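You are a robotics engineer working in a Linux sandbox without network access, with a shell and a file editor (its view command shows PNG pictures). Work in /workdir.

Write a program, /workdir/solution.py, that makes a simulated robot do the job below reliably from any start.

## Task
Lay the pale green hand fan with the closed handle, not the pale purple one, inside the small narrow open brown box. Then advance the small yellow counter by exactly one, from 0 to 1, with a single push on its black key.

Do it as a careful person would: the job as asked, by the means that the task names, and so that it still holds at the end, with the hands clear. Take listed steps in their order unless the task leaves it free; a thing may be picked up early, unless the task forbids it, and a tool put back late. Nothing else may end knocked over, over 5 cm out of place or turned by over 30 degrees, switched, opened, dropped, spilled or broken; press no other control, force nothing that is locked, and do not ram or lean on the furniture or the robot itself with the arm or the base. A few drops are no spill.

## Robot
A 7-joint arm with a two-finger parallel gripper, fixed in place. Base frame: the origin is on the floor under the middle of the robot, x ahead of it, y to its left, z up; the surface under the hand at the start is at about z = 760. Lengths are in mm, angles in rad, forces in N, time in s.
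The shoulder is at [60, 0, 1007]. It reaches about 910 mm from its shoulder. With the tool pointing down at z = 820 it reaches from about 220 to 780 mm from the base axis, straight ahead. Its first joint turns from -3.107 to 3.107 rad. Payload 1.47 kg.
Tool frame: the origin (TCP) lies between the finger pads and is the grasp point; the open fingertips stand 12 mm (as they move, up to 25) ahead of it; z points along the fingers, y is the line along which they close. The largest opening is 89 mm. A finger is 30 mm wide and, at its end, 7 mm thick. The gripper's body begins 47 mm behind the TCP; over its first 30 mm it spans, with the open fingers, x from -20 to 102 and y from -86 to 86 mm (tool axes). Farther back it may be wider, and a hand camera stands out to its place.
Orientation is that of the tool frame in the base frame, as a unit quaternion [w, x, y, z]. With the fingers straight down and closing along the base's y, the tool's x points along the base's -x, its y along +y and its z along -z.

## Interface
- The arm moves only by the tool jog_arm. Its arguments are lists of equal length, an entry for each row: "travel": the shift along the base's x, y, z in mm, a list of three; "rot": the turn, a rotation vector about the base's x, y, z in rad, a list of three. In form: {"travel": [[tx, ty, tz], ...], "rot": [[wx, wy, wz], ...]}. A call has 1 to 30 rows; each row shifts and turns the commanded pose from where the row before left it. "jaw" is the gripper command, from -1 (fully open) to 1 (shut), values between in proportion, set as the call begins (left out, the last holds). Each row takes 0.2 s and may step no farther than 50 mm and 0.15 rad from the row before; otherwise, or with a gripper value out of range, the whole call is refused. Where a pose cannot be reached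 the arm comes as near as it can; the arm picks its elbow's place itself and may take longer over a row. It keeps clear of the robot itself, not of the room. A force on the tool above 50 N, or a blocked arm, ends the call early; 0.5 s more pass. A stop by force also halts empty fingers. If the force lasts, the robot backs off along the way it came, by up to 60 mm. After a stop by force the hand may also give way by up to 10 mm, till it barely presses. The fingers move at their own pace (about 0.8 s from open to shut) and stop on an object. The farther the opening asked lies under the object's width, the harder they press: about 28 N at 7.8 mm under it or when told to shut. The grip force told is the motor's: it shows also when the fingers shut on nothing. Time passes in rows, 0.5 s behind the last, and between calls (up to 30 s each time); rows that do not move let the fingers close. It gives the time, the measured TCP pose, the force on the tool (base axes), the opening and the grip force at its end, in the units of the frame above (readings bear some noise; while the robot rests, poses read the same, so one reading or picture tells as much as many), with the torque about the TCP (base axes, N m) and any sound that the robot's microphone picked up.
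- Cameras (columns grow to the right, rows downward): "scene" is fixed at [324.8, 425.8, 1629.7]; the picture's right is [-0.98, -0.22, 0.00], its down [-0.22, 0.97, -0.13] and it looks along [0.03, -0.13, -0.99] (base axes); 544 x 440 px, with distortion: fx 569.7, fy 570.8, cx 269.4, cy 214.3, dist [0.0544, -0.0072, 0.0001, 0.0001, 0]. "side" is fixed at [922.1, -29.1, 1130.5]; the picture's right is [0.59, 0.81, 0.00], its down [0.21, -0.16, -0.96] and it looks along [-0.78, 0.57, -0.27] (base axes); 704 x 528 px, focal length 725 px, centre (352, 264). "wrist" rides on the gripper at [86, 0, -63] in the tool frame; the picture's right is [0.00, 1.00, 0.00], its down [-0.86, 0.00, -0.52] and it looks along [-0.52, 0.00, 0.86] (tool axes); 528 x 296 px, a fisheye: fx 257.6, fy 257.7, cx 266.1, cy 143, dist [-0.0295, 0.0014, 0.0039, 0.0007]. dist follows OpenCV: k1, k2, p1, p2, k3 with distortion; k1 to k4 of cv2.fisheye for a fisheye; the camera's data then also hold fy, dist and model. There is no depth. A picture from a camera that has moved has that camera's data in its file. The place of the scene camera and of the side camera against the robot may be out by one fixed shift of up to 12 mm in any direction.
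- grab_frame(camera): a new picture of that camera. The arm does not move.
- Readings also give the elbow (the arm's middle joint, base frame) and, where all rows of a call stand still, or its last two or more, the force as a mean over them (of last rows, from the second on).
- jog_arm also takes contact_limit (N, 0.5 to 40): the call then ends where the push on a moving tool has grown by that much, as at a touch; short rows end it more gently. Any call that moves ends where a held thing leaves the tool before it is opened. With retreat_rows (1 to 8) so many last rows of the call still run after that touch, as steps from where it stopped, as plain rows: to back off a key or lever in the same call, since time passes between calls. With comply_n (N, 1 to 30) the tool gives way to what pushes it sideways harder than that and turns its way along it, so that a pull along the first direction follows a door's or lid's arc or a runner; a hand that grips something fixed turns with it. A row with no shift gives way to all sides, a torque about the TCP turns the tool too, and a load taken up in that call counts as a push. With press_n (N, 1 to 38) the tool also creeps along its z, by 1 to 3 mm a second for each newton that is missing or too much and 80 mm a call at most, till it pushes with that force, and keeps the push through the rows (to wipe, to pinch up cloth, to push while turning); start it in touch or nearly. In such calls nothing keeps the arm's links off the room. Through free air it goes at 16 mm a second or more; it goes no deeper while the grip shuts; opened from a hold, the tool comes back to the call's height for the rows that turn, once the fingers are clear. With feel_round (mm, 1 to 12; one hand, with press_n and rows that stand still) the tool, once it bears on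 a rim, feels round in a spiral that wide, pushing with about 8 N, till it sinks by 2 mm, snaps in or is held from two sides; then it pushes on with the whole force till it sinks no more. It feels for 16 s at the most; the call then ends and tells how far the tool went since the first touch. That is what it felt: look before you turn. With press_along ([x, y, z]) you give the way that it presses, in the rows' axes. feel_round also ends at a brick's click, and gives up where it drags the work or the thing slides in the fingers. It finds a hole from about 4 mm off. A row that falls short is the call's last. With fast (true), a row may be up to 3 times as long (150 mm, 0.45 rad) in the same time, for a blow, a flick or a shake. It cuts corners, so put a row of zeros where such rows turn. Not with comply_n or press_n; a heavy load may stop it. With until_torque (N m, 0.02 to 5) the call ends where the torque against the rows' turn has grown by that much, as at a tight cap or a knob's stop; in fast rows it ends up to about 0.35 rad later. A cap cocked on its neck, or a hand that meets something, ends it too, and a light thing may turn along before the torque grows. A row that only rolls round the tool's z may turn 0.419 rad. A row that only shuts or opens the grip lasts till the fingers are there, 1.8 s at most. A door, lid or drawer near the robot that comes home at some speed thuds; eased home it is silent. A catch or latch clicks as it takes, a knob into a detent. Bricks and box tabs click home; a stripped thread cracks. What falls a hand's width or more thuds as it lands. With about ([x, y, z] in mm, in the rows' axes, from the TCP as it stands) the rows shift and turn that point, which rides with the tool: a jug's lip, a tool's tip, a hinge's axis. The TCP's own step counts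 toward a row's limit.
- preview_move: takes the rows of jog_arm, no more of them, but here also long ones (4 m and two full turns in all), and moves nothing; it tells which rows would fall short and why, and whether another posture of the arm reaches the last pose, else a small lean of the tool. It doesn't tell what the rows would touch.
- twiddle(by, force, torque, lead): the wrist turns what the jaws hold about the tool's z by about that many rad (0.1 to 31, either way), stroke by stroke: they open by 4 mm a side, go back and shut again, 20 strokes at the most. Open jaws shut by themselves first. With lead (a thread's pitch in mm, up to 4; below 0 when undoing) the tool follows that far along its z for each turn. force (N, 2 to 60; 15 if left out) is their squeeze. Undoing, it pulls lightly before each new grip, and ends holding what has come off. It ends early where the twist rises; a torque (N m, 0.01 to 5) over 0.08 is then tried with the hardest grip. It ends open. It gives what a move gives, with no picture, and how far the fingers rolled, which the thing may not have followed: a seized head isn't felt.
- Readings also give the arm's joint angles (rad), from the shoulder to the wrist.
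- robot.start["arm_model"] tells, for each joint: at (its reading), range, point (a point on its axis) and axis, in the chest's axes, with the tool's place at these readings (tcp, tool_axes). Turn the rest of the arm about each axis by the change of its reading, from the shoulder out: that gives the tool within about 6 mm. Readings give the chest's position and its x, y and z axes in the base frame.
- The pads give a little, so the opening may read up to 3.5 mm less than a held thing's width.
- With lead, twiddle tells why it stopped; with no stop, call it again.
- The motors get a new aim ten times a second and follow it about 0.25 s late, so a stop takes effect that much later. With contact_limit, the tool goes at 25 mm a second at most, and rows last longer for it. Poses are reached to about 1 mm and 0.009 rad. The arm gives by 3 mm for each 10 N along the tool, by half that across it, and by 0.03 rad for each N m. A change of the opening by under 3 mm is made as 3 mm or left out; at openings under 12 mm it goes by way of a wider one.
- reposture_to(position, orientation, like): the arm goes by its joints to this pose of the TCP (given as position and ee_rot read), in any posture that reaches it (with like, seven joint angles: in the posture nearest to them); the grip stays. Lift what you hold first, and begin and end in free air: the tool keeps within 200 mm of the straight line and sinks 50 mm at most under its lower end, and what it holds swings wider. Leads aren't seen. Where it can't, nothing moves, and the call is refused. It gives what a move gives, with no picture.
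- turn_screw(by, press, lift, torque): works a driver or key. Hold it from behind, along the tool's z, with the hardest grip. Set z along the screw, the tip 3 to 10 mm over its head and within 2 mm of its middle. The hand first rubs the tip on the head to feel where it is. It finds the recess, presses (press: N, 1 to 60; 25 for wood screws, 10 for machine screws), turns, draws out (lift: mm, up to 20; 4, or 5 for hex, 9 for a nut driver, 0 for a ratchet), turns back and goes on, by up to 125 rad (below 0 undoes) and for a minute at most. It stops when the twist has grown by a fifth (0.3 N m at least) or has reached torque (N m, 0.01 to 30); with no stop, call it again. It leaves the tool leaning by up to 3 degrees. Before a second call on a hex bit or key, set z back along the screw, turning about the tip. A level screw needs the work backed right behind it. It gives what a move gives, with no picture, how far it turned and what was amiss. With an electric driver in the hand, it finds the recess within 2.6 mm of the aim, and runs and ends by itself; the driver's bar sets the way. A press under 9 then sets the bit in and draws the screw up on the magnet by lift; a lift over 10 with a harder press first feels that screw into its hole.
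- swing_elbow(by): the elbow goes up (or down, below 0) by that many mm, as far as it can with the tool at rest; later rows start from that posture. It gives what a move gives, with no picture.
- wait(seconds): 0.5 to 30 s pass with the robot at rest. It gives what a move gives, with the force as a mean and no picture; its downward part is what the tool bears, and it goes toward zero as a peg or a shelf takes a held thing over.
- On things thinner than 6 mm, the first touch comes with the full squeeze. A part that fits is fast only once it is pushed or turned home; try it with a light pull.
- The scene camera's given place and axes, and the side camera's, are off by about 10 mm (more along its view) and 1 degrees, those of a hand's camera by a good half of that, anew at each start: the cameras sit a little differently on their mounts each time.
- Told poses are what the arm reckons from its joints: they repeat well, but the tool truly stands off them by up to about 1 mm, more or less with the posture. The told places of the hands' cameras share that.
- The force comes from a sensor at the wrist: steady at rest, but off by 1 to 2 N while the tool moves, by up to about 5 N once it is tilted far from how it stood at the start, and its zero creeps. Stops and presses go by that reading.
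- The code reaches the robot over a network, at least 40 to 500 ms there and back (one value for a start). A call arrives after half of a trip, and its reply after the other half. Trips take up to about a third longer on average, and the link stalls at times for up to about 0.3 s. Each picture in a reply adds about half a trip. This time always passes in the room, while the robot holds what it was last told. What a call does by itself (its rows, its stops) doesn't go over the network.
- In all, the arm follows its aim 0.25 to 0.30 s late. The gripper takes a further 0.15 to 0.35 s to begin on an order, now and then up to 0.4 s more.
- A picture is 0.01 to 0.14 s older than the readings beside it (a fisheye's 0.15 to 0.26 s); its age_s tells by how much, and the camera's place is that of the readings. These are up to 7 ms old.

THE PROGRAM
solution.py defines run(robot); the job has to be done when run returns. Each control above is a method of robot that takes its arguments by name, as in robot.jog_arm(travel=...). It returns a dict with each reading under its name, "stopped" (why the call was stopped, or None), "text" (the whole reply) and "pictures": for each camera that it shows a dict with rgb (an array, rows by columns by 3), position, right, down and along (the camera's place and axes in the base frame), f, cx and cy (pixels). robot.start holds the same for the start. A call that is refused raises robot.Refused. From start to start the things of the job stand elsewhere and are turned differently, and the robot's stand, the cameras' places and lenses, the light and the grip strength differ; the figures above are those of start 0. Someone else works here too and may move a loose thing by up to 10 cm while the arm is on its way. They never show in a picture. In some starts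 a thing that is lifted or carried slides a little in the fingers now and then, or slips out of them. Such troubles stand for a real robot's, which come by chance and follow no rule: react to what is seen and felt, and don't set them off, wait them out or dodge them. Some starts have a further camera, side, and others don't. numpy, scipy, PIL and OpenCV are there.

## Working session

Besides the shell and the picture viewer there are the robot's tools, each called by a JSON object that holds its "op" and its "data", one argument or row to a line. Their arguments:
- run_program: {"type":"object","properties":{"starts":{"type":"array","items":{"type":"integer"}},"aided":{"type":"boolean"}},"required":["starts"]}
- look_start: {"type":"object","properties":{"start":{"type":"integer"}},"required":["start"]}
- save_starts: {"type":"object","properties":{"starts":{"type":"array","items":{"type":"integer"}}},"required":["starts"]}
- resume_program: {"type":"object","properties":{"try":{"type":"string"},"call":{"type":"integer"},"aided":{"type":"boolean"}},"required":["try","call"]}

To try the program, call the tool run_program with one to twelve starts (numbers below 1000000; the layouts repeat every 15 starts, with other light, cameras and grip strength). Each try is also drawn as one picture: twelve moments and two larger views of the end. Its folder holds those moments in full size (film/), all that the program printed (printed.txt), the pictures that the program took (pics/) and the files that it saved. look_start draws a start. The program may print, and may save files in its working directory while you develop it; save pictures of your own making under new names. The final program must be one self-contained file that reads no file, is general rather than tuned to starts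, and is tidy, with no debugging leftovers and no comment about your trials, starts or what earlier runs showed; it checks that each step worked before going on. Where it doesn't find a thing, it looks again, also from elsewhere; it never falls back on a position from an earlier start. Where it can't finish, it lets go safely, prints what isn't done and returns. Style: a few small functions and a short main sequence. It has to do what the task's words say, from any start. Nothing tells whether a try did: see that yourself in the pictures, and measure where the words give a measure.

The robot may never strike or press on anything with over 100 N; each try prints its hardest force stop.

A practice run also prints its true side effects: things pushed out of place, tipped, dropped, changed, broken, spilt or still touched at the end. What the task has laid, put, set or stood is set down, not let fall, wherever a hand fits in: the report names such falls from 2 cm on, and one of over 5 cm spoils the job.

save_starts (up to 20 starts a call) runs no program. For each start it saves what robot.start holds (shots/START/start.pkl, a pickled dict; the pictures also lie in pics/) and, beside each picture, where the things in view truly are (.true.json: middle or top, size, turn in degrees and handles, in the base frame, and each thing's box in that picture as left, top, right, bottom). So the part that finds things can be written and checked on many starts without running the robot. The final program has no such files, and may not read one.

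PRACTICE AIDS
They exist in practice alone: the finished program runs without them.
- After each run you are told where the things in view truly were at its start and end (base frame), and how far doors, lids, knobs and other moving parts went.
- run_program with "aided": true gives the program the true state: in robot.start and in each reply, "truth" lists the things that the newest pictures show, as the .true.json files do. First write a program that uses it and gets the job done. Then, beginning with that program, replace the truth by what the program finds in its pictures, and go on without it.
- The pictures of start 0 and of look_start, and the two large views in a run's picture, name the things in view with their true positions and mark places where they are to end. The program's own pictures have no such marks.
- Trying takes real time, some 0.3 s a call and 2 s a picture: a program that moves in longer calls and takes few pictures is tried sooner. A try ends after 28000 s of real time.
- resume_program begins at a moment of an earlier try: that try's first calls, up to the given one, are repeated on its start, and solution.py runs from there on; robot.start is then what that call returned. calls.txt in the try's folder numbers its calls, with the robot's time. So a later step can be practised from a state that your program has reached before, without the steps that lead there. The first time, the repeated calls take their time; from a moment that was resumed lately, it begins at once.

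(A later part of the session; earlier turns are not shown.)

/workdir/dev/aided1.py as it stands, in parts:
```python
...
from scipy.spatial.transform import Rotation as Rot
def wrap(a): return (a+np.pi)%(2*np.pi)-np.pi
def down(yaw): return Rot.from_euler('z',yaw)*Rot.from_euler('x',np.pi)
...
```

{"op": "run_program", "data": {
  "starts": [1,2,3,4,5,6],
  "aided": true
}}

```text
start 1: the program ran to its end; ended at 44 s after 32 calls; force stops 0; side effects: none; picture: runs/005_start1/film.png
truly, at the start (base frame, mm): finished fan middle [601.0, 389.0, 792.0], turned 45.0 degrees; fan box top [669.0, 198.0, 761.0], turned 51.0 degrees; count key middle [496.0, 548.0, 785.0], slid to -0.0 (shut 0.0, open 2.0); zero key middle [525.0, 519.0, 785.0], slid to -0.0 (shut 0.0, open 2.0); fan impeller middle [566.0, 354.0, 783.0], turned to 0.0 degrees (shut 0.0, open 360.0); tally counter middle [516.0, 545.0, 771.0], turned -45.0 degrees; wired board middle [56.0, 658.0, 783.0], turned -131.0 degrees
truly, at the end (base frame, mm): finished fan middle [669.0, 199.0, 796.0], turned -39.0 degrees; fan box top [669.0, 198.0, 761.0], turned 51.0 degrees; count key middle [496.0, 548.0, 785.0], slid to -0.0 (shut 0.0, open 2.0); zero key middle [525.0, 519.0, 785.0], slid to -0.0 (shut 0.0, open 2.0); tally counter middle [516.0, 545.0, 771.0], turned -45.0 degrees; air tester switch middle [605.0, 606.0, 811.0], turned to 0.0 degrees (shut 0.0, open 90.0); bare fan housing middle [256.0, 750.0, 792.0], turned 147.0 degrees; fan impeller middle [630.0, 231.0, 787.0], turned to 4.1 degrees (shut 0.0, open 360.0); wired board middle [180.0, 718.0, 783.0], turned -57.0 degrees; wired fan middle [165.0, 741.0, 792.0], turned -57.0 degrees; fan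 box middle [669.0, 198.0, 795.0], turned 51.0 degrees; handle cover middle [691.0, 181.0, 793.0], turned -39.0 degrees; green fan power button middle [699.0, 174.0, 798.0], slid to -0.0 (shut 0.0, open 1.0); wired fan middle [73.0, 678.0, 792.0], turned -131.0 degrees
truly, parts that move: count key slides from 0 (shut) to 2 (open) mm: -0 at the start, -0 to -0 on the way, -0 at the end; zero key slides from 0 (shut) to 2 (open) mm: -0 at the start, -0 to -0 on the way, -0 at the end; fan impeller turns from 0 (shut) to 360 (open) degrees: 0 at the start, 0 to 4.1 on the way, 4.1 at the end; green fan power button slides from 0 (shut) to 1 (open) mm: -0 at the start, -0 to -0 on the way, -0 at the end; air tester switch turns from 0 (shut) to 90 (open) degrees: 0 at the start, 0 to 0 on the way, 0 at the end
, 548.0])
  look held1 ([601.0, 389.0, 891.0], 45.0, 0, [669.0, 198.0], 51.0, [496.0, 548.0]) 
  look held1 ([601.0, 389.0, 891.0], 45.0, 0, [669.0, 198.0], 51.0, [496.0, 548.0]) 
18.9 [636.4, 134.2, 915.5] [-0.3, 0.3, -1.2] 29.3 28.4 [] ([639.0, 132.0, 902.0], -39.0, 0, [669.0, 198.0], 51.0, [496.0, 548.0])
  look boxside ([639.0, 132.0, 902.0], -39.0, 0, [669.0, 198.0], 51.0, [496.0, 548.0]) 
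20.7 [666.3, 200.4, 890.2] [0.1, 0.0, -1.4] 29.3 28.5 [] ([669.0, 199.0, 877.0], -39.0, 0, [669.0, 198.0], 51.0, [496.0, 548.0])
  look hover ([669.0, 199.0, 877.0], -39.0, 0, [669.0, 198.0], 51.0, [496.0, 548.0]) 
  look hover ([669.0, 199.0, 877.0], -39.0, 0, [669.0, 198.0], 51.0, [496.0, 548.0]) 
22.6 [666.1, 200.4, 888.7] [0.1, 0.1, -1.2] 29.3 27.8 [] ([669.0, 199.0, 875.0], -39.0, 0, [669.0, 198.0], 51.0, [496.0, 548.0])
26.9 [665.7, 200.7, 809.8] [0.0, 0.3, 0.2] 28.9 27.8 ['stopped in row 6: the force on the tool changed by as much as was aske'] ([669.0, 199.0, 796.0], -39.0, 0, [669.0, 198.0], 51.0, [496.0, 548.0])
  look down ([669.0, 199.0, 796.0], -39.0, 0, [669.0, 198.0], 51.0, [496.0, 548.0]) 
29.1 [666.0, 200.7, 811.0] [-0.3, -0.1, 2.7] 34.6 0.1 [] ([669.0, 199.0, 796.0], -39.0, 0, [669.0, 198.0], 51.0, [496.0, 548.0])
  look released ([669.0, 199.0, 796.0], -39.0, 0, [669.0, 198.0], 51.0, [496.0, 548.0]) 
30.9 [665.2, 199.6, 901.3] [-0.2, 0.0, -0.2] 34.6 0.1 [] ([669.0, 199.0, 796.0], -39.0, 0, [669.0, 198.0], 51.0, [496.0, 548.0])
  look placed ([669.0, 199.0, 796.0], -39.0, 0, [669.0, 198.0], 51.0, [496.0, 548.0]) 
34.9 [494.8, 549.2, 880.0] [-0.5, 0.5, -0.2] 88.9 0.0 [] ([669.0, 199.0, 796.0], -39.0, 0, [669.0, 198.0], 51.0, [496.0, 548.0])
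  look cnt880 ([669.0, 199.0, 796.0], -39.0, 0, [669.0, 198.0], 51.0, [496.0, 548.0]) 
37.0 [496.9, 547.9, 841.3] [0.1, 0.0, 0.3] 0.0 21.1 [] ([669.0, 199.0, 796.0], -39.0, 0, [669.0, 198.0], 51.0, [496.0, 548.0])
  look cnt840 ([669.0, 199.0, 796.0], -39.0, 0, [669.0, 198.0], 51.0, [496.0, 548.0]) 
38.5 [495.3, 547.7, 819.2] [0.0, 0.0, 0.0] 0.0 22.6 [] ([669.0, 199.0, 796.0], -39.0, 0, [669.0, 198.0], 51.0, [496.0, 548.0])
41.8 [496.0, 547.3, 829.3] [0.0, 0.1, 0.0] 0.0 22.7 ['a touch in row 8; it went on from row 9', 'heard: click'] ([669.0, 199.0, 796.0], -39.0, 0, [669.0, 198.0], 51.0, [496.0, 548.0])
43.2 [496.6, 547.7, 861.4] [-0.1, 0.0, 0.1] 88.9 0.0 [] ([669.0, 199.0, 796.0], -39.0, 0, [669.0, 198.0], 51.0, [496.0, 548.0])
  look end ([669.0, 199.0, 796.0], -39.0, 0, [669.0, 198.0], 51.0, [496.0, 548.0])

start 2: the program ran to its end; ended at 39 s after 32 calls; force stops 0; side effects: none; picture: runs/005_start2/film.png
truly, at the start (base frame, mm): finished fan middle [566.0, 354.0, 792.0], turned 45.0 degrees; fan box top [695.0, 7.0, 761.0], turned -44.0 degrees; count key middle [461.0, 512.0, 785.0], slid to -0.0 (shut 0.0, open 2.0); fan impeller middle [530.0, 318.0, 783.0], turned to 0.0 degrees (shut 0.0, open 360.0); handle cover middle [586.0, 374.0, 790.0], turned 45.0 degrees; green fan power button middle [593.0, 382.0, 794.0], slid to -0.0 (shut 0.0, open 1.0); zero key middle [490.0, 483.0, 785.0], slid to -0.0 (shut 0.0, open 2.0); tally counter middle [481.0, 509.0, 771.0], turned -45.0 degrees; air tester switch middle [570.0, 570.0, 811.0], turned to 0.0 degrees (shut 0.0, open 90.0)
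truly, at the end (base frame, mm): finished fan middle [696.0, 7.0, 796.0], turned 46.0 degrees; fan box top [695.0, 7.0, 761.0], turned -44.0 degrees; count key middle [461.0, 512.0, 785.0], slid to -0.0 (shut 0.0, open 2.0); zero key middle [490.0, 483.0, 785.0], slid to -0.0 (shut 0.0, open 2.0); tally counter middle [481.0, 509.0, 771.0], turned -45.0 degrees; air tester switch middle [570.0, 570.0, 811.0], turned to 0.0 degrees (shut 0.0, open 90.0); bare fan housing middle [220.0, 715.0, 792.0], turned 147.0 degrees; vane wheel middle [763.0, 524.0, 985.0], turned to 0.0 degrees (shut 0.0, open 360.0); wired board middle [144.0, 683.0, 783.0], turned -57.0 degrees; wired fan middle [129.0, 706.0, 792.0], turned -57.0 degrees; wired fan middle [38.0, 642.0, 792.0], turned -131.0 degrees
truly, parts that move: count key slides from 0 (shut) to 2 (open) mm: -0 at the start, -0 to -0 on the way, -0 at the end; fan impeller turns from 0 (shut) to 360 (open) degrees: 0 at the start, 0 to 0 on the way, -0 at the end; green fan power button slides from 0 (shut) to 1 (open) mm: -0 at the start, -0 to -0 on the way, -0 at the end; zero key slides from 0 (shut) to 2 (open) mm: -0 at the start, -0 to -0 on the way, -0 at the end; air tester switch turns from 0 (shut) to 90 (open) degrees: 0 at the start, 0 to 0 on the way, 0 at the end; vane wheel turns from 0 (shut) to 360 (open) degrees: 0 at the start, 0 to 0 on the way, 0 at the end; bench scale tare button slides from 0 (shut) to 2 (open) mm: -0 at the start, -0 to -0 on the way, -0 at the end
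0.4, -1.5] 28.8 28.0 [] ([566.0, 354.0, 891.0], 45.0, 0, [695.0, 7.0], -44.0, [461.0, 512.0])
  look held1 ([566.0, 354.0, 891.0], 45.0, 0, [695.0, 7.0], -44.0, [461.0, 512.0]) 
  look held1 ([566.0, 354.0, 891.0], 45.0, 0, [695.0, 7.0], -44.0, [461.0, 512.0]) 
16.9 [654.8, 66.9, 915.1] [0.4, -0.6, -1.7] 28.8 28.1 [] ([658.0, 70.0, 902.0], 46.0, 1, [695.0, 7.0], -44.0, [461.0, 512.0])
  look boxside ([658.0, 70.0, 902.0], 46.0, 1, [695.0, 7.0], -44.0, [461.0, 512.0]) 
19.1 [692.1, 3.8, 890.9] [0.1, -0.2, -1.5] 28.8 27.9 [] ([695.0, 7.0, 878.0], 46.0, 0, [695.0, 7.0], -44.0, [461.0, 512.0])
  look hover ([695.0, 7.0, 878.0], 46.0, 0, [695.0, 7.0], -44.0, [461.0, 512.0]) 
  look hover ([695.0, 7.0, 878.0], 46.0, 0, [695.0, 7.0], -44.0, [461.0, 512.0]) 
20.3 [692.4, 5.2, 888.8] [0.3, -0.3, -1.0] 28.8 27.5 [] ([695.0, 8.0, 876.0], 46.0, 0, [695.0, 7.0], -44.0, [461.0, 512.0])
24.5 [692.7, 3.9, 809.0] [0.2, 0.0, -0.1] 28.8 28.2 ['stopped in row 6: the force on the tool changed by as much as was aske'] ([696.0, 7.0, 796.0], 46.0, 0, [695.0, 7.0], -44.0, [461.0, 512.0])
  look down ([696.0, 7.0, 796.0], 46.0, 0, [695.0, 7.0], -44.0, [461.0, 512.0]) 
26.0 [692.9, 3.9, 811.0] [-0.7, 0.1, 2.7] 33.1 0.1 [] ([696.0, 7.0, 796.0], 46.0, 0, [695.0, 7.0], -44.0, [461.0, 512.0])
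  look released ([696.0, 7.0, 796.0], 46.0, 0, [695.0, 7.0], -44.0, [461.0, 512.0]) 
27.3 [690.6, 3.7, 900.4] [0.3, -0.9, -0.1] 34.3 0.1 [] ([696.0, 7.0, 796.0], 46.0, 0, [695.0, 7.0], -44.0, [461.0, 512.0])
  look placed ([696.0, 7.0, 796.0], 46.0, 0, [695.0, 7.0], -44.0, [461.0, 512.0]) 
31.2 [461.6, 512.5, 880.9] [0.4, -0.4, -0.3] 88.8 0.0 [] ([696.0, 7.0, 796.0], 46.0, 0, [695.0, 7.0], -44.0, [461.0, 512.0])
  look cnt880 ([696.0, 7.0, 796.0], 46.0, 0, [695.0, 7.0], -44.0, [461.0, 512.0]) 
32.9 [460.9, 512.0, 839.5] [0.1, -1.0, 0.3] 0.0 22.8 [] ([696.0, 7.0, 796.0], 46.0, 0, [695.0, 7.0], -44.0, [461.0, 512.0])
  look cnt840 ([696.0, 7.0, 796.0], 46.0, 0, [695.0, 7.0], -44.0, [461.0, 512.0]) 
34.0 [460.7, 512.1, 820.3] [0.0, -0.6, 0.4] 0.0 22.3 [] ([696.0, 7.0, 796.0], 46.0, 0, [695.0, 7.0], -44.0, [461.0, 512.0])
37.0 [461.5, 512.2, 831.1] [0.5, -0.6, -0.5] 0.0 22.5 ['a touch in row 8; it went on from row 9', 'heard: click'] ([696.0, 7.0, 796.0], 46.0, 0, [695.0, 7.0], -44.0, [461.0, 512.0])
38.6 [460.6, 511.9, 860.3] [0.4, -0.5, -0.1] 88.8 0.0 [] ([696.0, 7.0, 796.0], 46.0, 0, [695.0, 7.0], -44.0, [461.0, 512.0])
  look end ([696.0, 7.0, 796.0], 46.0, 0, [695.0, 7.0], -44.0, [461.0, 512.0])

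start 3: the program ran to its end; ended at 38 s after 32 calls; force stops 0; side effects: none; picture: runs/005_start3/film.png
truly, at the start (base frame, mm): finished fan middle [601.0, 389.0, 792.0], turned 45.0 degrees; fan box top [474.0, 298.0, 761.0], turned 38.0 degrees; count key middle [496.0, 548.0, 785.0], slid to -0.0 (shut 0.0, open 2.0); fan box middle [474.0, 298.0, 795.0], turned 38.0 degrees
truly, at the end (base frame, mm): finished fan middle [474.0, 297.0, 796.0], turned -52.0 degrees; fan box top [474.0, 298.0, 761.0], turned 38.0 degrees; count key middle [496.0, 547.0, 785.0], slid to -0.0 (shut 0.0, open 2.0); zero key middle [525.0, 518.0, 785.0], slid to -0.0 (shut 0.0, open 2.0); tally counter middle [516.0, 545.0, 771.0], turned -45.0 degrees; air tester switch middle [605.0, 606.0, 811.0], turned to 0.0 degrees (shut 0.0, open 90.0); fan impeller middle [443.0, 337.0, 787.0], turned to 7.2 degrees (shut 0.0, open 360.0); fan box middle [474.0, 298.0, 795.0], turned 38.0 degrees; handle cover middle [492.0, 275.0, 793.0], turned -52.0 degrees; green fan power button middle [499.0, 267.0, 798.0], slid to -0.0 (shut 0.0, open 1.0); bare fan housing middle [256.0, 750.0, 792.0], turned 147.0 degrees; wired board middle [180.0, 718.0, 783.0], turned -57.0 degrees; wired fan middle [165.0, 741.0, 792.0], turned -57.0 degrees; wired fan middle [73.0, 678.0, 792.0], turned -131.0 degrees
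truly, parts that move: count key slides from 0 (shut) to 2 (open) mm: -0 at the start, -0 to -0 on the way, -0 at the end; green fan power button slides from 0 (shut) to 1 (open) mm: -0 at the start, -0 to -0 on the way, -0 at the end; fan impeller turns from 0 (shut) to 360 (open) degrees: 0 at the start, 0 to 7.2 on the way, 7.2 at the end; zero key slides from 0 (shut) to 2 (open) mm: -0 at the start, -0 to -0 on the way, -0 at the end; air tester switch turns from 0 (shut) to 90 (open) degrees: 0 at the start, 0 to 0 on the way, 0 at the end; vane wheel turns from 0 (shut) to 360 (open) degrees: 0 at the start, 0 to 0 on the way, 0 at the end; purple fan power button slides from 0 (shut) to 1 (open) mm: -0 at the start, -0 to -0 on the way, -0 at the end
 548.0])
  look held1 ([602.0, 389.0, 892.0], 45.0, 1, [474.0, 298.0], 38.0, [496.0, 548.0]) 
  look held1 ([602.0, 389.0, 892.0], 45.0, 1, [474.0, 298.0], 38.0, [496.0, 548.0]) 
16.9 [427.3, 244.3, 914.2] [0.0, 0.0, -1.4] 28.8 21.9 [] ([430.0, 241.0, 901.0], -52.0, 1, [474.0, 298.0], 38.0, [496.0, 548.0])
  look boxside ([430.0, 241.0, 901.0], -52.0, 1, [474.0, 298.0], 38.0, [496.0, 548.0]) 
18.4 [472.0, 301.4, 891.6] [0.1, 0.1, -1.2] 28.8 22.0 [] ([474.0, 298.0, 878.0], -52.0, 0, [474.0, 298.0], 38.0, [496.0, 548.0])
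  look hover ([474.0, 298.0, 878.0], -52.0, 0, [474.0, 298.0], 38.0, [496.0, 548.0]) 
  look hover ([474.0, 298.0, 878.0], -52.0, 0, [474.0, 298.0], 38.0, [496.0, 548.0]) 
19.7 [471.4, 301.0, 887.8] [-0.1, 0.2, -1.6] 28.8 21.7 [] ([474.0, 297.0, 875.0], -52.0, 1, [474.0, 298.0], 38.0, [496.0, 548.0])
23.9 [472.1, 300.9, 809.7] [0.4, -0.1, 0.1] 28.8 22.4 ['stopped in row 6: the force on the tool changed by as much as was aske'] ([475.0, 297.0, 796.0], -52.0, 0, [474.0, 298.0], 38.0, [496.0, 548.0])
  look down ([474.0, 297.0, 796.0], -52.0, 0, [474.0, 298.0], 38.0, [496.0, 548.0]) 
25.3 [472.4, 301.1, 812.0] [-0.9, -0.5, 3.8] 34.0 0.0 [] ([475.0, 297.0, 796.0], -52.0, 0, [474.0, 298.0], 38.0, [496.0, 548.0])
  look released ([475.0, 297.0, 796.0], -52.0, 0, [474.0, 298.0], 38.0, [496.0, 548.0]) 
26.7 [470.3, 300.9, 900.5] [0.0, 0.1, -0.3] 34.4 0.1 [] ([474.0, 297.0, 796.0], -52.0, 0, [474.0, 298.0], 38.0, [496.0, 548.0])
  look placed ([474.0, 297.0, 796.0], -52.0, 0, [474.0, 298.0], 38.0, [496.0, 548.0]) 
30.7 [496.3, 546.8, 880.3] [-0.1, 0.0, 0.0] 88.8 0.0 [] ([474.0, 297.0, 796.0], -52.0, 0, [474.0, 298.0], 38.0, [496.0, 548.0])
  look cnt880 ([474.0, 297.0, 796.0], -52.0, 0, [474.0, 298.0], 38.0, [496.0, 548.0]) 
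32.5 [495.6, 548.5, 839.9] [0.3, 0.0, 0.0] 0.0 17.8 [] ([474.0, 297.0, 796.0], -52.0, 0, [474.0, 298.0], 38.0, [496.0, 548.0])
  look cnt840 ([474.0, 297.0, 796.0], -52.0, 0, [474.0, 298.0], 38.0, [496.0, 548.0]) 
33.7 [496.4, 547.9, 819.9] [0.2, 0.5, 0.2] 0.0 18.2 [] ([474.0, 297.0, 796.0], -52.0, 0, [474.0, 298.0], 38.0, [496.0, 548.0])
36.6 [496.3, 547.3, 830.8] [0.2, 0.2, -0.4] 0.0 17.9 ['a touch in row 7; it went on from row 9', 'heard: click'] ([474.0, 297.0, 796.0], -52.0, 0, [474.0, 298.0], 38.0, [496.0, 547.0])
38.2 [495.8, 548.8, 861.0] [-0.1, 0.1, -0.1] 88.8 0.1 [] ([474.0, 297.0, 796.0], -52.0, 0, [474.0, 298.0], 38.0, [496.0, 547.0])
  look end ([474.0, 297.0, 796.0], -52.0, 0, [474.0, 298.0], 38.0, [496.0, 547.0])

start 4: the program ran to its end; ended at 44 s after 32 calls; force stops 0; side effects: none; picture: runs/005_start4/film.png
truly, at the start (base frame, mm): finished fan middle [530.0, 389.0, 792.0], turned 45.0 degrees; fan box top [546.0, 143.0, 761.0], turned -84.0 degrees; count key middle [425.0, 547.0, 785.0], slid to -0.0 (shut 0.0, open 2.0); fan box middle [546.0, 143.0, 795.0], turned -84.0 degrees; fan impeller middle [495.0, 354.0, 783.0], turned to 0.0 degrees (shut 0.0, open 360.0)
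truly, at the end (base frame, mm): finished fan middle [546.0, 144.0, 796.0], turned 6.0 degrees; fan box top [546.0, 143.0, 761.0], turned -84.0 degrees; count key middle [426.0, 547.0, 785.0], slid to -0.0 (shut 0.0, open 2.0); zero key middle [455.0, 518.0, 785.0], slid to -0.0 (shut 0.0, open 2.0); tally counter middle [445.0, 545.0, 771.0], turned -45.0 degrees; air tester switch middle [534.0, 605.0, 811.0], turned to 0.0 degrees (shut 0.0, open 90.0); bare fan housing middle [185.0, 750.0, 792.0], turned 147.0 degrees; vane wheel middle [728.0, 559.0, 985.0], turned to 0.0 degrees (shut 0.0, open 360.0); wired board middle [109.0, 718.0, 783.0], turned -57.0 degrees; wired fan middle [94.0, 741.0, 792.0], turned -57.0 degrees; fan box middle [546.0, 143.0, 795.0], turned -84.0 degrees; handle cover middle [574.0, 147.0, 793.0], turned 6.0 degrees; green fan power button middle [585.0, 148.0, 798.0], slid to -0.0 (shut 0.0, open 1.0); wired fan middle [3.0, 678.0, 792.0], turned -131.0 degrees
truly, parts that move: count key slides from 0 (shut) to 2 (open) mm: -0 at the start, -0 to -0 on the way, -0 at the end; fan impeller turns from 0 (shut) to 360 (open) degrees: 0 at the start, 0 to 0.4 on the way, 0.4 at the end; green fan power button slides from 0 (shut) to 1 (open) mm: -0 at the start, -0 to -0 on the way, -0 at the end; zero key slides from 0 (shut) to 2 (open) mm: -0 at the start, -0 to -0 on the way, -0 at the end; air tester switch turns from 0 (shut) to 90 (open) degrees: 0 at the start, 0 to 0 on the way, 0 at the end; vane wheel turns from 0 (shut) to 360 (open) degrees: 0 at the start, 0 to 0 on the way, 0 at the end; bench scale tare button slides from 0 (shut) to 2 (open) mm: -0 at the start, -0 to -0 on the way, -0 at the end
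6.0, 143.0], -84.0, [425.0, 547.0])
  look held1 ([530.0, 390.0, 892.0], 45.0, 1, [546.0, 143.0], -84.0, [425.0, 547.0]) 
  look held1 ([530.0, 390.0, 892.0], 45.0, 1, [546.0, 143.0], -84.0, [425.0, 547.0]) 
18.9 [566.7, 75.0, 914.1] [0.0, 0.3, -1.3] 29.2 28.6 [] ([571.0, 76.0, 901.0], 6.0, 0, [546.0, 143.0], -84.0, [425.0, 547.0])
  look boxside ([571.0, 76.0, 901.0], 6.0, 0, [546.0, 143.0], -84.0, [425.0, 547.0]) 
20.9 [542.2, 142.1, 891.3] [0.0, 0.1, -1.0] 29.2 28.2 [] ([546.0, 143.0, 878.0], 6.0, 0, [546.0, 143.0], -84.0, [425.0, 547.0])
  look hover ([547.0, 143.0, 878.0], 6.0, 0, [546.0, 143.0], -84.0, [425.0, 547.0]) 
  look hover ([547.0, 143.0, 878.0], 6.0, 0, [546.0, 143.0], -84.0, [425.0, 547.0]) 
22.9 [543.0, 142.5, 888.3] [0.2, 0.0, -1.2] 29.2 28.2 [] ([547.0, 143.0, 875.0], 6.0, 0, [546.0, 143.0], -84.0, [425.0, 547.0])
27.3 [542.2, 142.7, 809.6] [-0.6, -0.1, 0.4] 28.9 28.0 ['stopped in row 6: the force on the tool changed by as much as was aske'] ([547.0, 144.0, 796.0], 6.0, 0, [546.0, 143.0], -84.0, [425.0, 547.0])
  look down ([547.0, 144.0, 796.0], 6.0, 0, [546.0, 143.0], -84.0, [425.0, 547.0]) 
29.1 [542.2, 142.3, 811.0] [-0.1, -0.4, 3.0] 32.9 0.0 [] ([546.0, 144.0, 796.0], 6.0, 0, [546.0, 143.0], -84.0, [425.0, 547.0])
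  look released ([546.0, 144.0, 796.0], 6.0, 0, [546.0, 143.0], -84.0, [425.0, 547.0]) 
30.9 [541.2, 143.1, 902.3] [0.2, 0.2, 0.1] 34.4 0.0 [] ([546.0, 144.0, 796.0], 6.0, 0, [546.0, 143.0], -84.0, [425.0, 547.0])
  look placed ([546.0, 144.0, 796.0], 6.0, 0, [546.0, 143.0], -84.0, [425.0, 547.0]) 
34.8 [426.0, 547.5, 880.3] [0.1, 0.4, 0.3] 88.8 0.0 [] ([546.0, 144.0, 796.0], 6.0, 0, [546.0, 143.0], -84.0, [425.0, 547.0])
  look cnt880 ([546.0, 144.0, 796.0], 6.0, 0, [546.0, 143.0], -84.0, [425.0, 547.0]) 
36.9 [425.1, 546.8, 839.2] [0.2, 0.2, 0.0] 1.9 1.9 [] ([546.0, 144.0, 796.0], 6.0, 0, [546.0, 143.0], -84.0, [425.0, 547.0])
  look cnt840 ([546.0, 144.0, 796.0], 6.0, 0, [546.0, 143.0], -84.0, [425.0, 547.0]) 
38.6 [425.0, 546.9, 820.3] [0.3, 0.1, 0.3] 0.0 20.9 [] ([546.0, 144.0, 796.0], 6.0, 0, [546.0, 143.0], -84.0, [425.0, 547.0])
41.8 [424.8, 546.3, 831.1] [0.2, 0.1, 0.0] 0.0 21.1 ['a touch in row 8; it went on from row 9', 'heard: click'] ([546.0, 144.0, 796.0], 6.0, 0, [546.0, 143.0], -84.0, [426.0, 547.0])
43.6 [425.2, 547.9, 860.1] [0.2, 0.1, 0.2] 88.8 0.0 [] ([546.0, 144.0, 796.0], 6.0, 0, [546.0, 143.0], -84.0, [426.0, 547.0])
  look end ([546.0, 144.0, 796.0], 6.0, 0, [546.0, 143.0], -84.0, [426.0, 547.0])

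start 5: the program ran to its end; ended at 40 s after 32 calls; force stops 0; side effects: none; picture: runs/005_start5/film.png
truly, at the start (base frame, mm): finished fan middle [566.0, 354.0, 792.0], turned 45.0 degrees; fan box top [728.0, -38.0, 761.0], turned 34.0 degrees; count key middle [461.0, 512.0, 785.0], slid to -0.0 (shut 0.0, open 2.0); fan impeller middle [530.0, 318.0, 783.0], turned to 0.0 degrees (shut 0.0, open 360.0)
truly, at the end (base frame, mm): finished fan middle [728.0, -38.0, 796.0], turned -57.0 degrees; fan box top [729.0, -38.0, 761.0], turned 34.0 degrees; count key middle [461.0, 512.0, 785.0], slid to -0.0 (shut 0.0, open 2.0); zero key middle [490.0, 483.0, 785.0], slid to -0.0 (shut 0.0, open 2.0); tally counter middle [481.0, 509.0, 771.0], turned -45.0 degrees; air tester switch middle [570.0, 570.0, 811.0], turned to 0.0 degrees (shut 0.0, open 90.0); bare fan housing middle [220.0, 715.0, 792.0], turned 147.0 degrees; vane wheel middle [763.0, 524.0, 985.0], turned to 0.0 degrees (shut 0.0, open 360.0); wired board middle [144.0, 683.0, 783.0], turned -57.0 degrees; wired fan middle [129.0, 706.0, 792.0], turned -57.0 degrees; wired fan middle [38.0, 642.0, 792.0], turned -131.0 degrees
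truly, parts that move: count key slides from 0 (shut) to 2 (open) mm: -0 at the start, -0 to -0 on the way, -0 at the end; fan impeller turns from 0 (shut) to 360 (open) degrees: 0 at the start, 0 to 3.8 on the way, 3.8 at the end; green fan power button slides from 0 (shut) to 1 (open) mm: -0 at the start, -0 to -0 on the way, -0 at the end; zero key slides from 0 (shut) to 2 (open) mm: -0 at the start, -0 to -0 on the way, -0 at the end; air tester switch turns from 0 (shut) to 90 (open) degrees: 0 at the start, 0 to 0 on the way, 0 at the end; vane wheel turns from 0 (shut) to 360 (open) degrees: 0 at the start, 0 to 0 on the way, 0 at the end; purple fan power button slides from 0 (shut) to 1 (open) mm: -0 at the start, -0 to -0 on the way, -0 at the end; bench scale tare button slides from 0 (shut) to 2 (open) mm: -0 at the start, -0 to -0 on the way, -0 at the end
ok held1 ([566.0, 355.0, 892.0], 45.0, 0, [728.0, -38.0], 34.0, [461.0, 512.0]) 
  look held1 ([566.0, 355.0, 892.0], 45.0, 0, [728.0, -38.0], 34.0, [461.0, 512.0]) 
17.6 [679.9, -87.7, 914.9] [0.5, 0.2, -1.2] 29.3 28.0 [] ([682.0, -91.0, 902.0], -55.0, 0, [728.0, -38.0], 34.0, [461.0, 512.0])
  look boxside ([682.0, -92.0, 902.0], -55.0, 0, [728.0, -38.0], 34.0, [461.0, 512.0]) 
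19.0 [725.0, -36.5, 891.3] [-0.6, -0.5, -1.1] 29.3 28.1 [] ([727.0, -39.0, 878.0], -56.0, 0, [728.0, -38.0], 34.0, [461.0, 512.0])
  look hover ([727.0, -39.0, 877.0], -56.0, 0, [728.0, -38.0], 34.0, [461.0, 512.0]) 
  look hover ([727.0, -39.0, 877.0], -56.0, 0, [728.0, -38.0], 34.0, [461.0, 512.0]) 
20.4 [725.4, -34.4, 888.5] [-0.1, -0.2, -1.2] 29.3 27.7 [] ([728.0, -37.0, 875.0], -56.0, 0, [728.0, -38.0], 34.0, [461.0, 512.0])
24.5 [726.4, -35.2, 811.2] [-0.7, -0.3, 0.3] 29.3 28.5 ['stopped in row 6: the force on the tool changed by as much as was aske'] ([728.0, -39.0, 798.0], -56.0, 1, [728.0, -38.0], 34.0, [461.0, 512.0])
  look down ([728.0, -39.0, 798.0], -56.0, 1, [728.0, -38.0], 34.0, [461.0, 512.0]) 
26.1 [726.4, -34.6, 813.6] [-0.7, -0.6, 3.7] 34.3 0.2 [] ([728.0, -38.0, 796.0], -57.0, 0, [729.0, -38.0], 34.0, [461.0, 512.0])
  look released ([728.0, -38.0, 796.0], -57.0, 0, [729.0, -38.0], 34.0, [461.0, 512.0]) 
27.5 [725.7, -34.8, 899.1] [-0.1, -0.1, -0.3] 34.3 0.0 [] ([728.0, -38.0, 796.0], -57.0, 0, [729.0, -38.0], 34.0, [461.0, 512.0])
  look placed ([728.0, -38.0, 796.0], -57.0, 0, [729.0, -38.0], 34.0, [461.0, 512.0]) 
31.9 [461.4, 511.8, 881.4] [0.6, -0.6, -0.1] 88.9 0.0 [] ([728.0, -38.0, 796.0], -57.0, 0, [729.0, -38.0], 34.0, [461.0, 512.0])
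  look cnt880 ([728.0, -38.0, 796.0], -57.0, 0, [729.0, -38.0], 34.0, [461.0, 512.0]) 
33.7 [460.5, 512.9, 838.9] [-0.2, -0.2, -0.2] 0.0 21.1 [] ([728.0, -38.0, 796.0], -57.0, 0, [729.0, -38.0], 34.0, [461.0, 512.0])
  look cnt840 ([728.0, -38.0, 796.0], -57.0, 0, [729.0, -38.0], 34.0, [461.0, 512.0]) 
34.9 [460.8, 511.7, 820.6] [-0.2, -0.2, 0.1] 0.0 21.5 [] ([728.0, -38.0, 796.0], -57.0, 0, [729.0, -38.0], 34.0, [461.0, 512.0])
37.8 [461.2, 511.7, 832.5] [-0.1, 0.1, -0.4] 0.0 21.9 ['a touch in row 7; it went on from row 9', 'heard: click'] ([728.0, -38.0, 796.0], -57.0, 0, [729.0, -38.0], 34.0, [461.0, 512.0])
39.4 [461.1, 511.8, 861.0] [-0.1, -0.1, 0.0] 88.9 0.0 [] ([728.0, -38.0, 796.0], -57.0, 0, [729.0, -38.0], 34.0, [461.0, 512.0])
  look end ([728.0, -38.0, 796.0], -57.0, 0, [729.0, -38.0], 34.0, [461.0, 512.0])

start 6: the program ran to its end; ended at 38 s after 32 calls; force stops 0; side effects: none; picture: runs/005_start6/film.png
truly, at the start (base frame, mm): finished fan middle [530.0, 389.0, 792.0], turned 45.0 degrees; fan box top [545.0, 188.0, 761.0], turned 173.0 degrees; count key middle [425.0, 547.0, 785.0], slid to -0.0 (shut 0.0, open 2.0); fan impeller middle [495.0, 354.0, 783.0], turned to 0.0 degrees (shut 0.0, open 360.0); zero key middle [454.0, 518.0, 785.0], slid to -0.0 (shut 0.0, open 2.0); handle cover middle [551.0, 410.0, 790.0], turned 45.0 degrees; fan box middle [545.0, 188.0, 795.0], turned 173.0 degrees; green fan power button middle [558.0, 417.0, 794.0], slid to -0.0 (shut 0.0, open 1.0); tally counter middle [445.0, 545.0, 771.0], turned -45.0 degrees
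truly, at the end (base frame, mm): finished fan middle [546.0, 188.0, 796.0], turned 83.0 degrees; fan box top [546.0, 188.0, 761.0], turned 173.0 degrees; count key middle [425.0, 547.0, 785.0], slid to -0.0 (shut 0.0, open 2.0); zero key middle [454.0, 519.0, 785.0], slid to -0.0 (shut 0.0, open 2.0); tally counter middle [445.0, 545.0, 771.0], turned -45.0 degrees; air tester switch middle [534.0, 605.0, 811.0], turned to 0.0 degrees (shut 0.0, open 90.0); bare fan housing middle [185.0, 750.0, 792.0], turned 147.0 degrees; vane wheel middle [728.0, 559.0, 985.0], turned to 0.0 degrees (shut 0.0, open 360.0); green fan power button middle [551.0, 227.0, 798.0], slid to -0.0 (shut 0.0, open 1.0); handle cover middle [550.0, 217.0, 793.0], turned 83.0 degrees; wired board middle [109.0, 718.0, 783.0], turned -57.0 degrees; fan box middle [546.0, 188.0, 795.0], turned 173.0 degrees; wired fan middle [94.0, 741.0, 792.0], turned -57.0 degrees; fan impeller middle [540.0, 138.0, 787.0], turned to -4.2 degrees (shut 0.0, open 360.0); wired fan middle [3.0, 678.0, 792.0], turned -131.0 degrees
truly, parts that move: count key slides from 0 (shut) to 2 (open) mm: -0 at the start, -0 to -0 on the way, -0 at the end; fan impeller turns from 0 (shut) to 360 (open) degrees: 0 at the start, -4.2 to 0 on the way, -4.2 at the end; zero key slides from 0 (shut) to 2 (open) mm: -0 at the start, -0 to -0 on the way, -0 at the end; green fan power button slides from 0 (shut) to 1 (open) mm: -0 at the start, -0 to -0 on the way, -0 at the end; air tester switch turns from 0 (shut) to 90 (open) degrees: 0 at the start, 0 to 0 on the way, 0 at the end; vane wheel turns from 0 (shut) to 360 (open) degrees: 0 at the start, 0 to 0 on the way, 0 at the end
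.0])
  look held1 ([531.0, 389.0, 891.0], 45.0, 0, [545.0, 188.0], 173.0, [425.0, 547.0]) 
  look held1 ([531.0, 389.0, 891.0], 45.0, 0, [545.0, 188.0], 173.0, [425.0, 547.0]) 
15.1 [477.5, 211.4, 914.9] [0.2, 0.0, -1.3] 29.2 28.5 [] ([478.0, 216.0, 902.0], 83.0, 0, [545.0, 188.0], 173.0, [425.0, 547.0])
  look boxside ([478.0, 216.0, 902.0], 83.0, 0, [545.0, 188.0], 173.0, [425.0, 547.0]) 
17.3 [544.3, 184.7, 891.3] [0.3, -0.3, -1.5] 28.8 27.3 [] ([545.0, 189.0, 879.0], 83.0, 0, [545.0, 188.0], 173.0, [425.0, 547.0])
  look hover ([545.0, 189.0, 879.0], 83.0, 0, [545.0, 188.0], 173.0, [425.0, 547.0]) 
  look hover ([545.0, 189.0, 879.0], 83.0, 0, [545.0, 188.0], 173.0, [425.0, 547.0]) 
18.5 [544.1, 183.5, 888.7] [0.2, 0.1, -1.1] 28.8 27.9 [] ([545.0, 188.0, 876.0], 83.0, 0, [545.0, 188.0], 173.0, [425.0, 547.0])
22.7 [545.3, 183.7, 809.0] [-0.6, -0.2, 0.0] 28.8 28.1 ['stopped in row 6: the force on the tool changed by as much as was aske'] ([546.0, 188.0, 796.0], 83.0, 0, [545.0, 188.0], 173.0, [425.0, 547.0])
  look down ([546.0, 188.0, 796.0], 83.0, 0, [545.0, 188.0], 173.0, [425.0, 547.0]) 
24.0 [545.7, 184.0, 811.4] [-1.1, -0.1, 3.5] 33.2 0.1 [] ([546.0, 188.0, 796.0], 83.0, 0, [546.0, 188.0], 173.0, [425.0, 547.0])
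  look released ([546.0, 188.0, 796.0], 83.0, 0, [546.0, 188.0], 173.0, [425.0, 547.0]) 
26.1 [544.6, 183.8, 899.6] [0.3, 0.3, -0.4] 34.5 0.0 [] ([546.0, 188.0, 796.0], 83.0, 0, [546.0, 188.0], 173.0, [425.0, 547.0])
  look placed ([546.0, 188.0, 796.0], 83.0, 0, [546.0, 188.0], 173.0, [425.0, 547.0]) 
29.8 [425.2, 546.9, 880.5] [0.3, 0.0, 0.2] 88.8 0.0 [] ([546.0, 188.0, 796.0], 83.0, 0, [546.0, 188.0], 173.0, [425.0, 547.0])
  look cnt880 ([546.0, 188.0, 796.0], 83.0, 0, [546.0, 188.0], 173.0, [425.0, 547.0]) 
31.9 [423.7, 547.7, 840.0] [0.4, 0.0, -0.2] 0.0 21.5 [] ([546.0, 188.0, 796.0], 83.0, 0, [546.0, 188.0], 173.0, [425.0, 547.0])
  look cnt840 ([546.0, 188.0, 796.0], 83.0, 0, [546.0, 188.0], 173.0, [425.0, 547.0]) 
33.0 [425.7, 545.9, 819.9] [0.3, 0.0, -0.4] 0.0 21.3 [] ([546.0, 188.0, 796.0], 83.0, 0, [546.0, 188.0], 173.0, [425.0, 547.0])
36.0 [425.3, 546.3, 831.3] [0.5, 0.4, -0.2] 0.0 21.2 ['a touch in row 8; it went on from row 9', 'heard: click'] ([546.0, 188.0, 796.0], 83.0, 0, [546.0, 188.0], 173.0, [425.0, 547.0])
37.6 [425.4, 547.2, 859.7] [-0.2, 0.2, -0.2] 88.8 0.1 [] ([546.0, 188.0, 796.0], 83.0, 0, [546.0, 188.0], 173.0, [425.0, 547.0])
  look end ([546.0, 188.0, 796.0], 83.0, 0, [546.0, 188.0], 173.0, [425.0, 547.0])
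```

```bash
cd /workdir; python3 - <<'E'
s=open('dev/aided1.py').read()
s=s.replace("def wrap(a)","import builtins\nF=open('trace.txt','w')\ndef print(*a): builtins.print(*a,file=F,flush=True)\ndef wrap(a)",1)
open('solution.py','w').write(s); open('dev/aided1.py','w').write(s)
E
```

```text
(no output)
```

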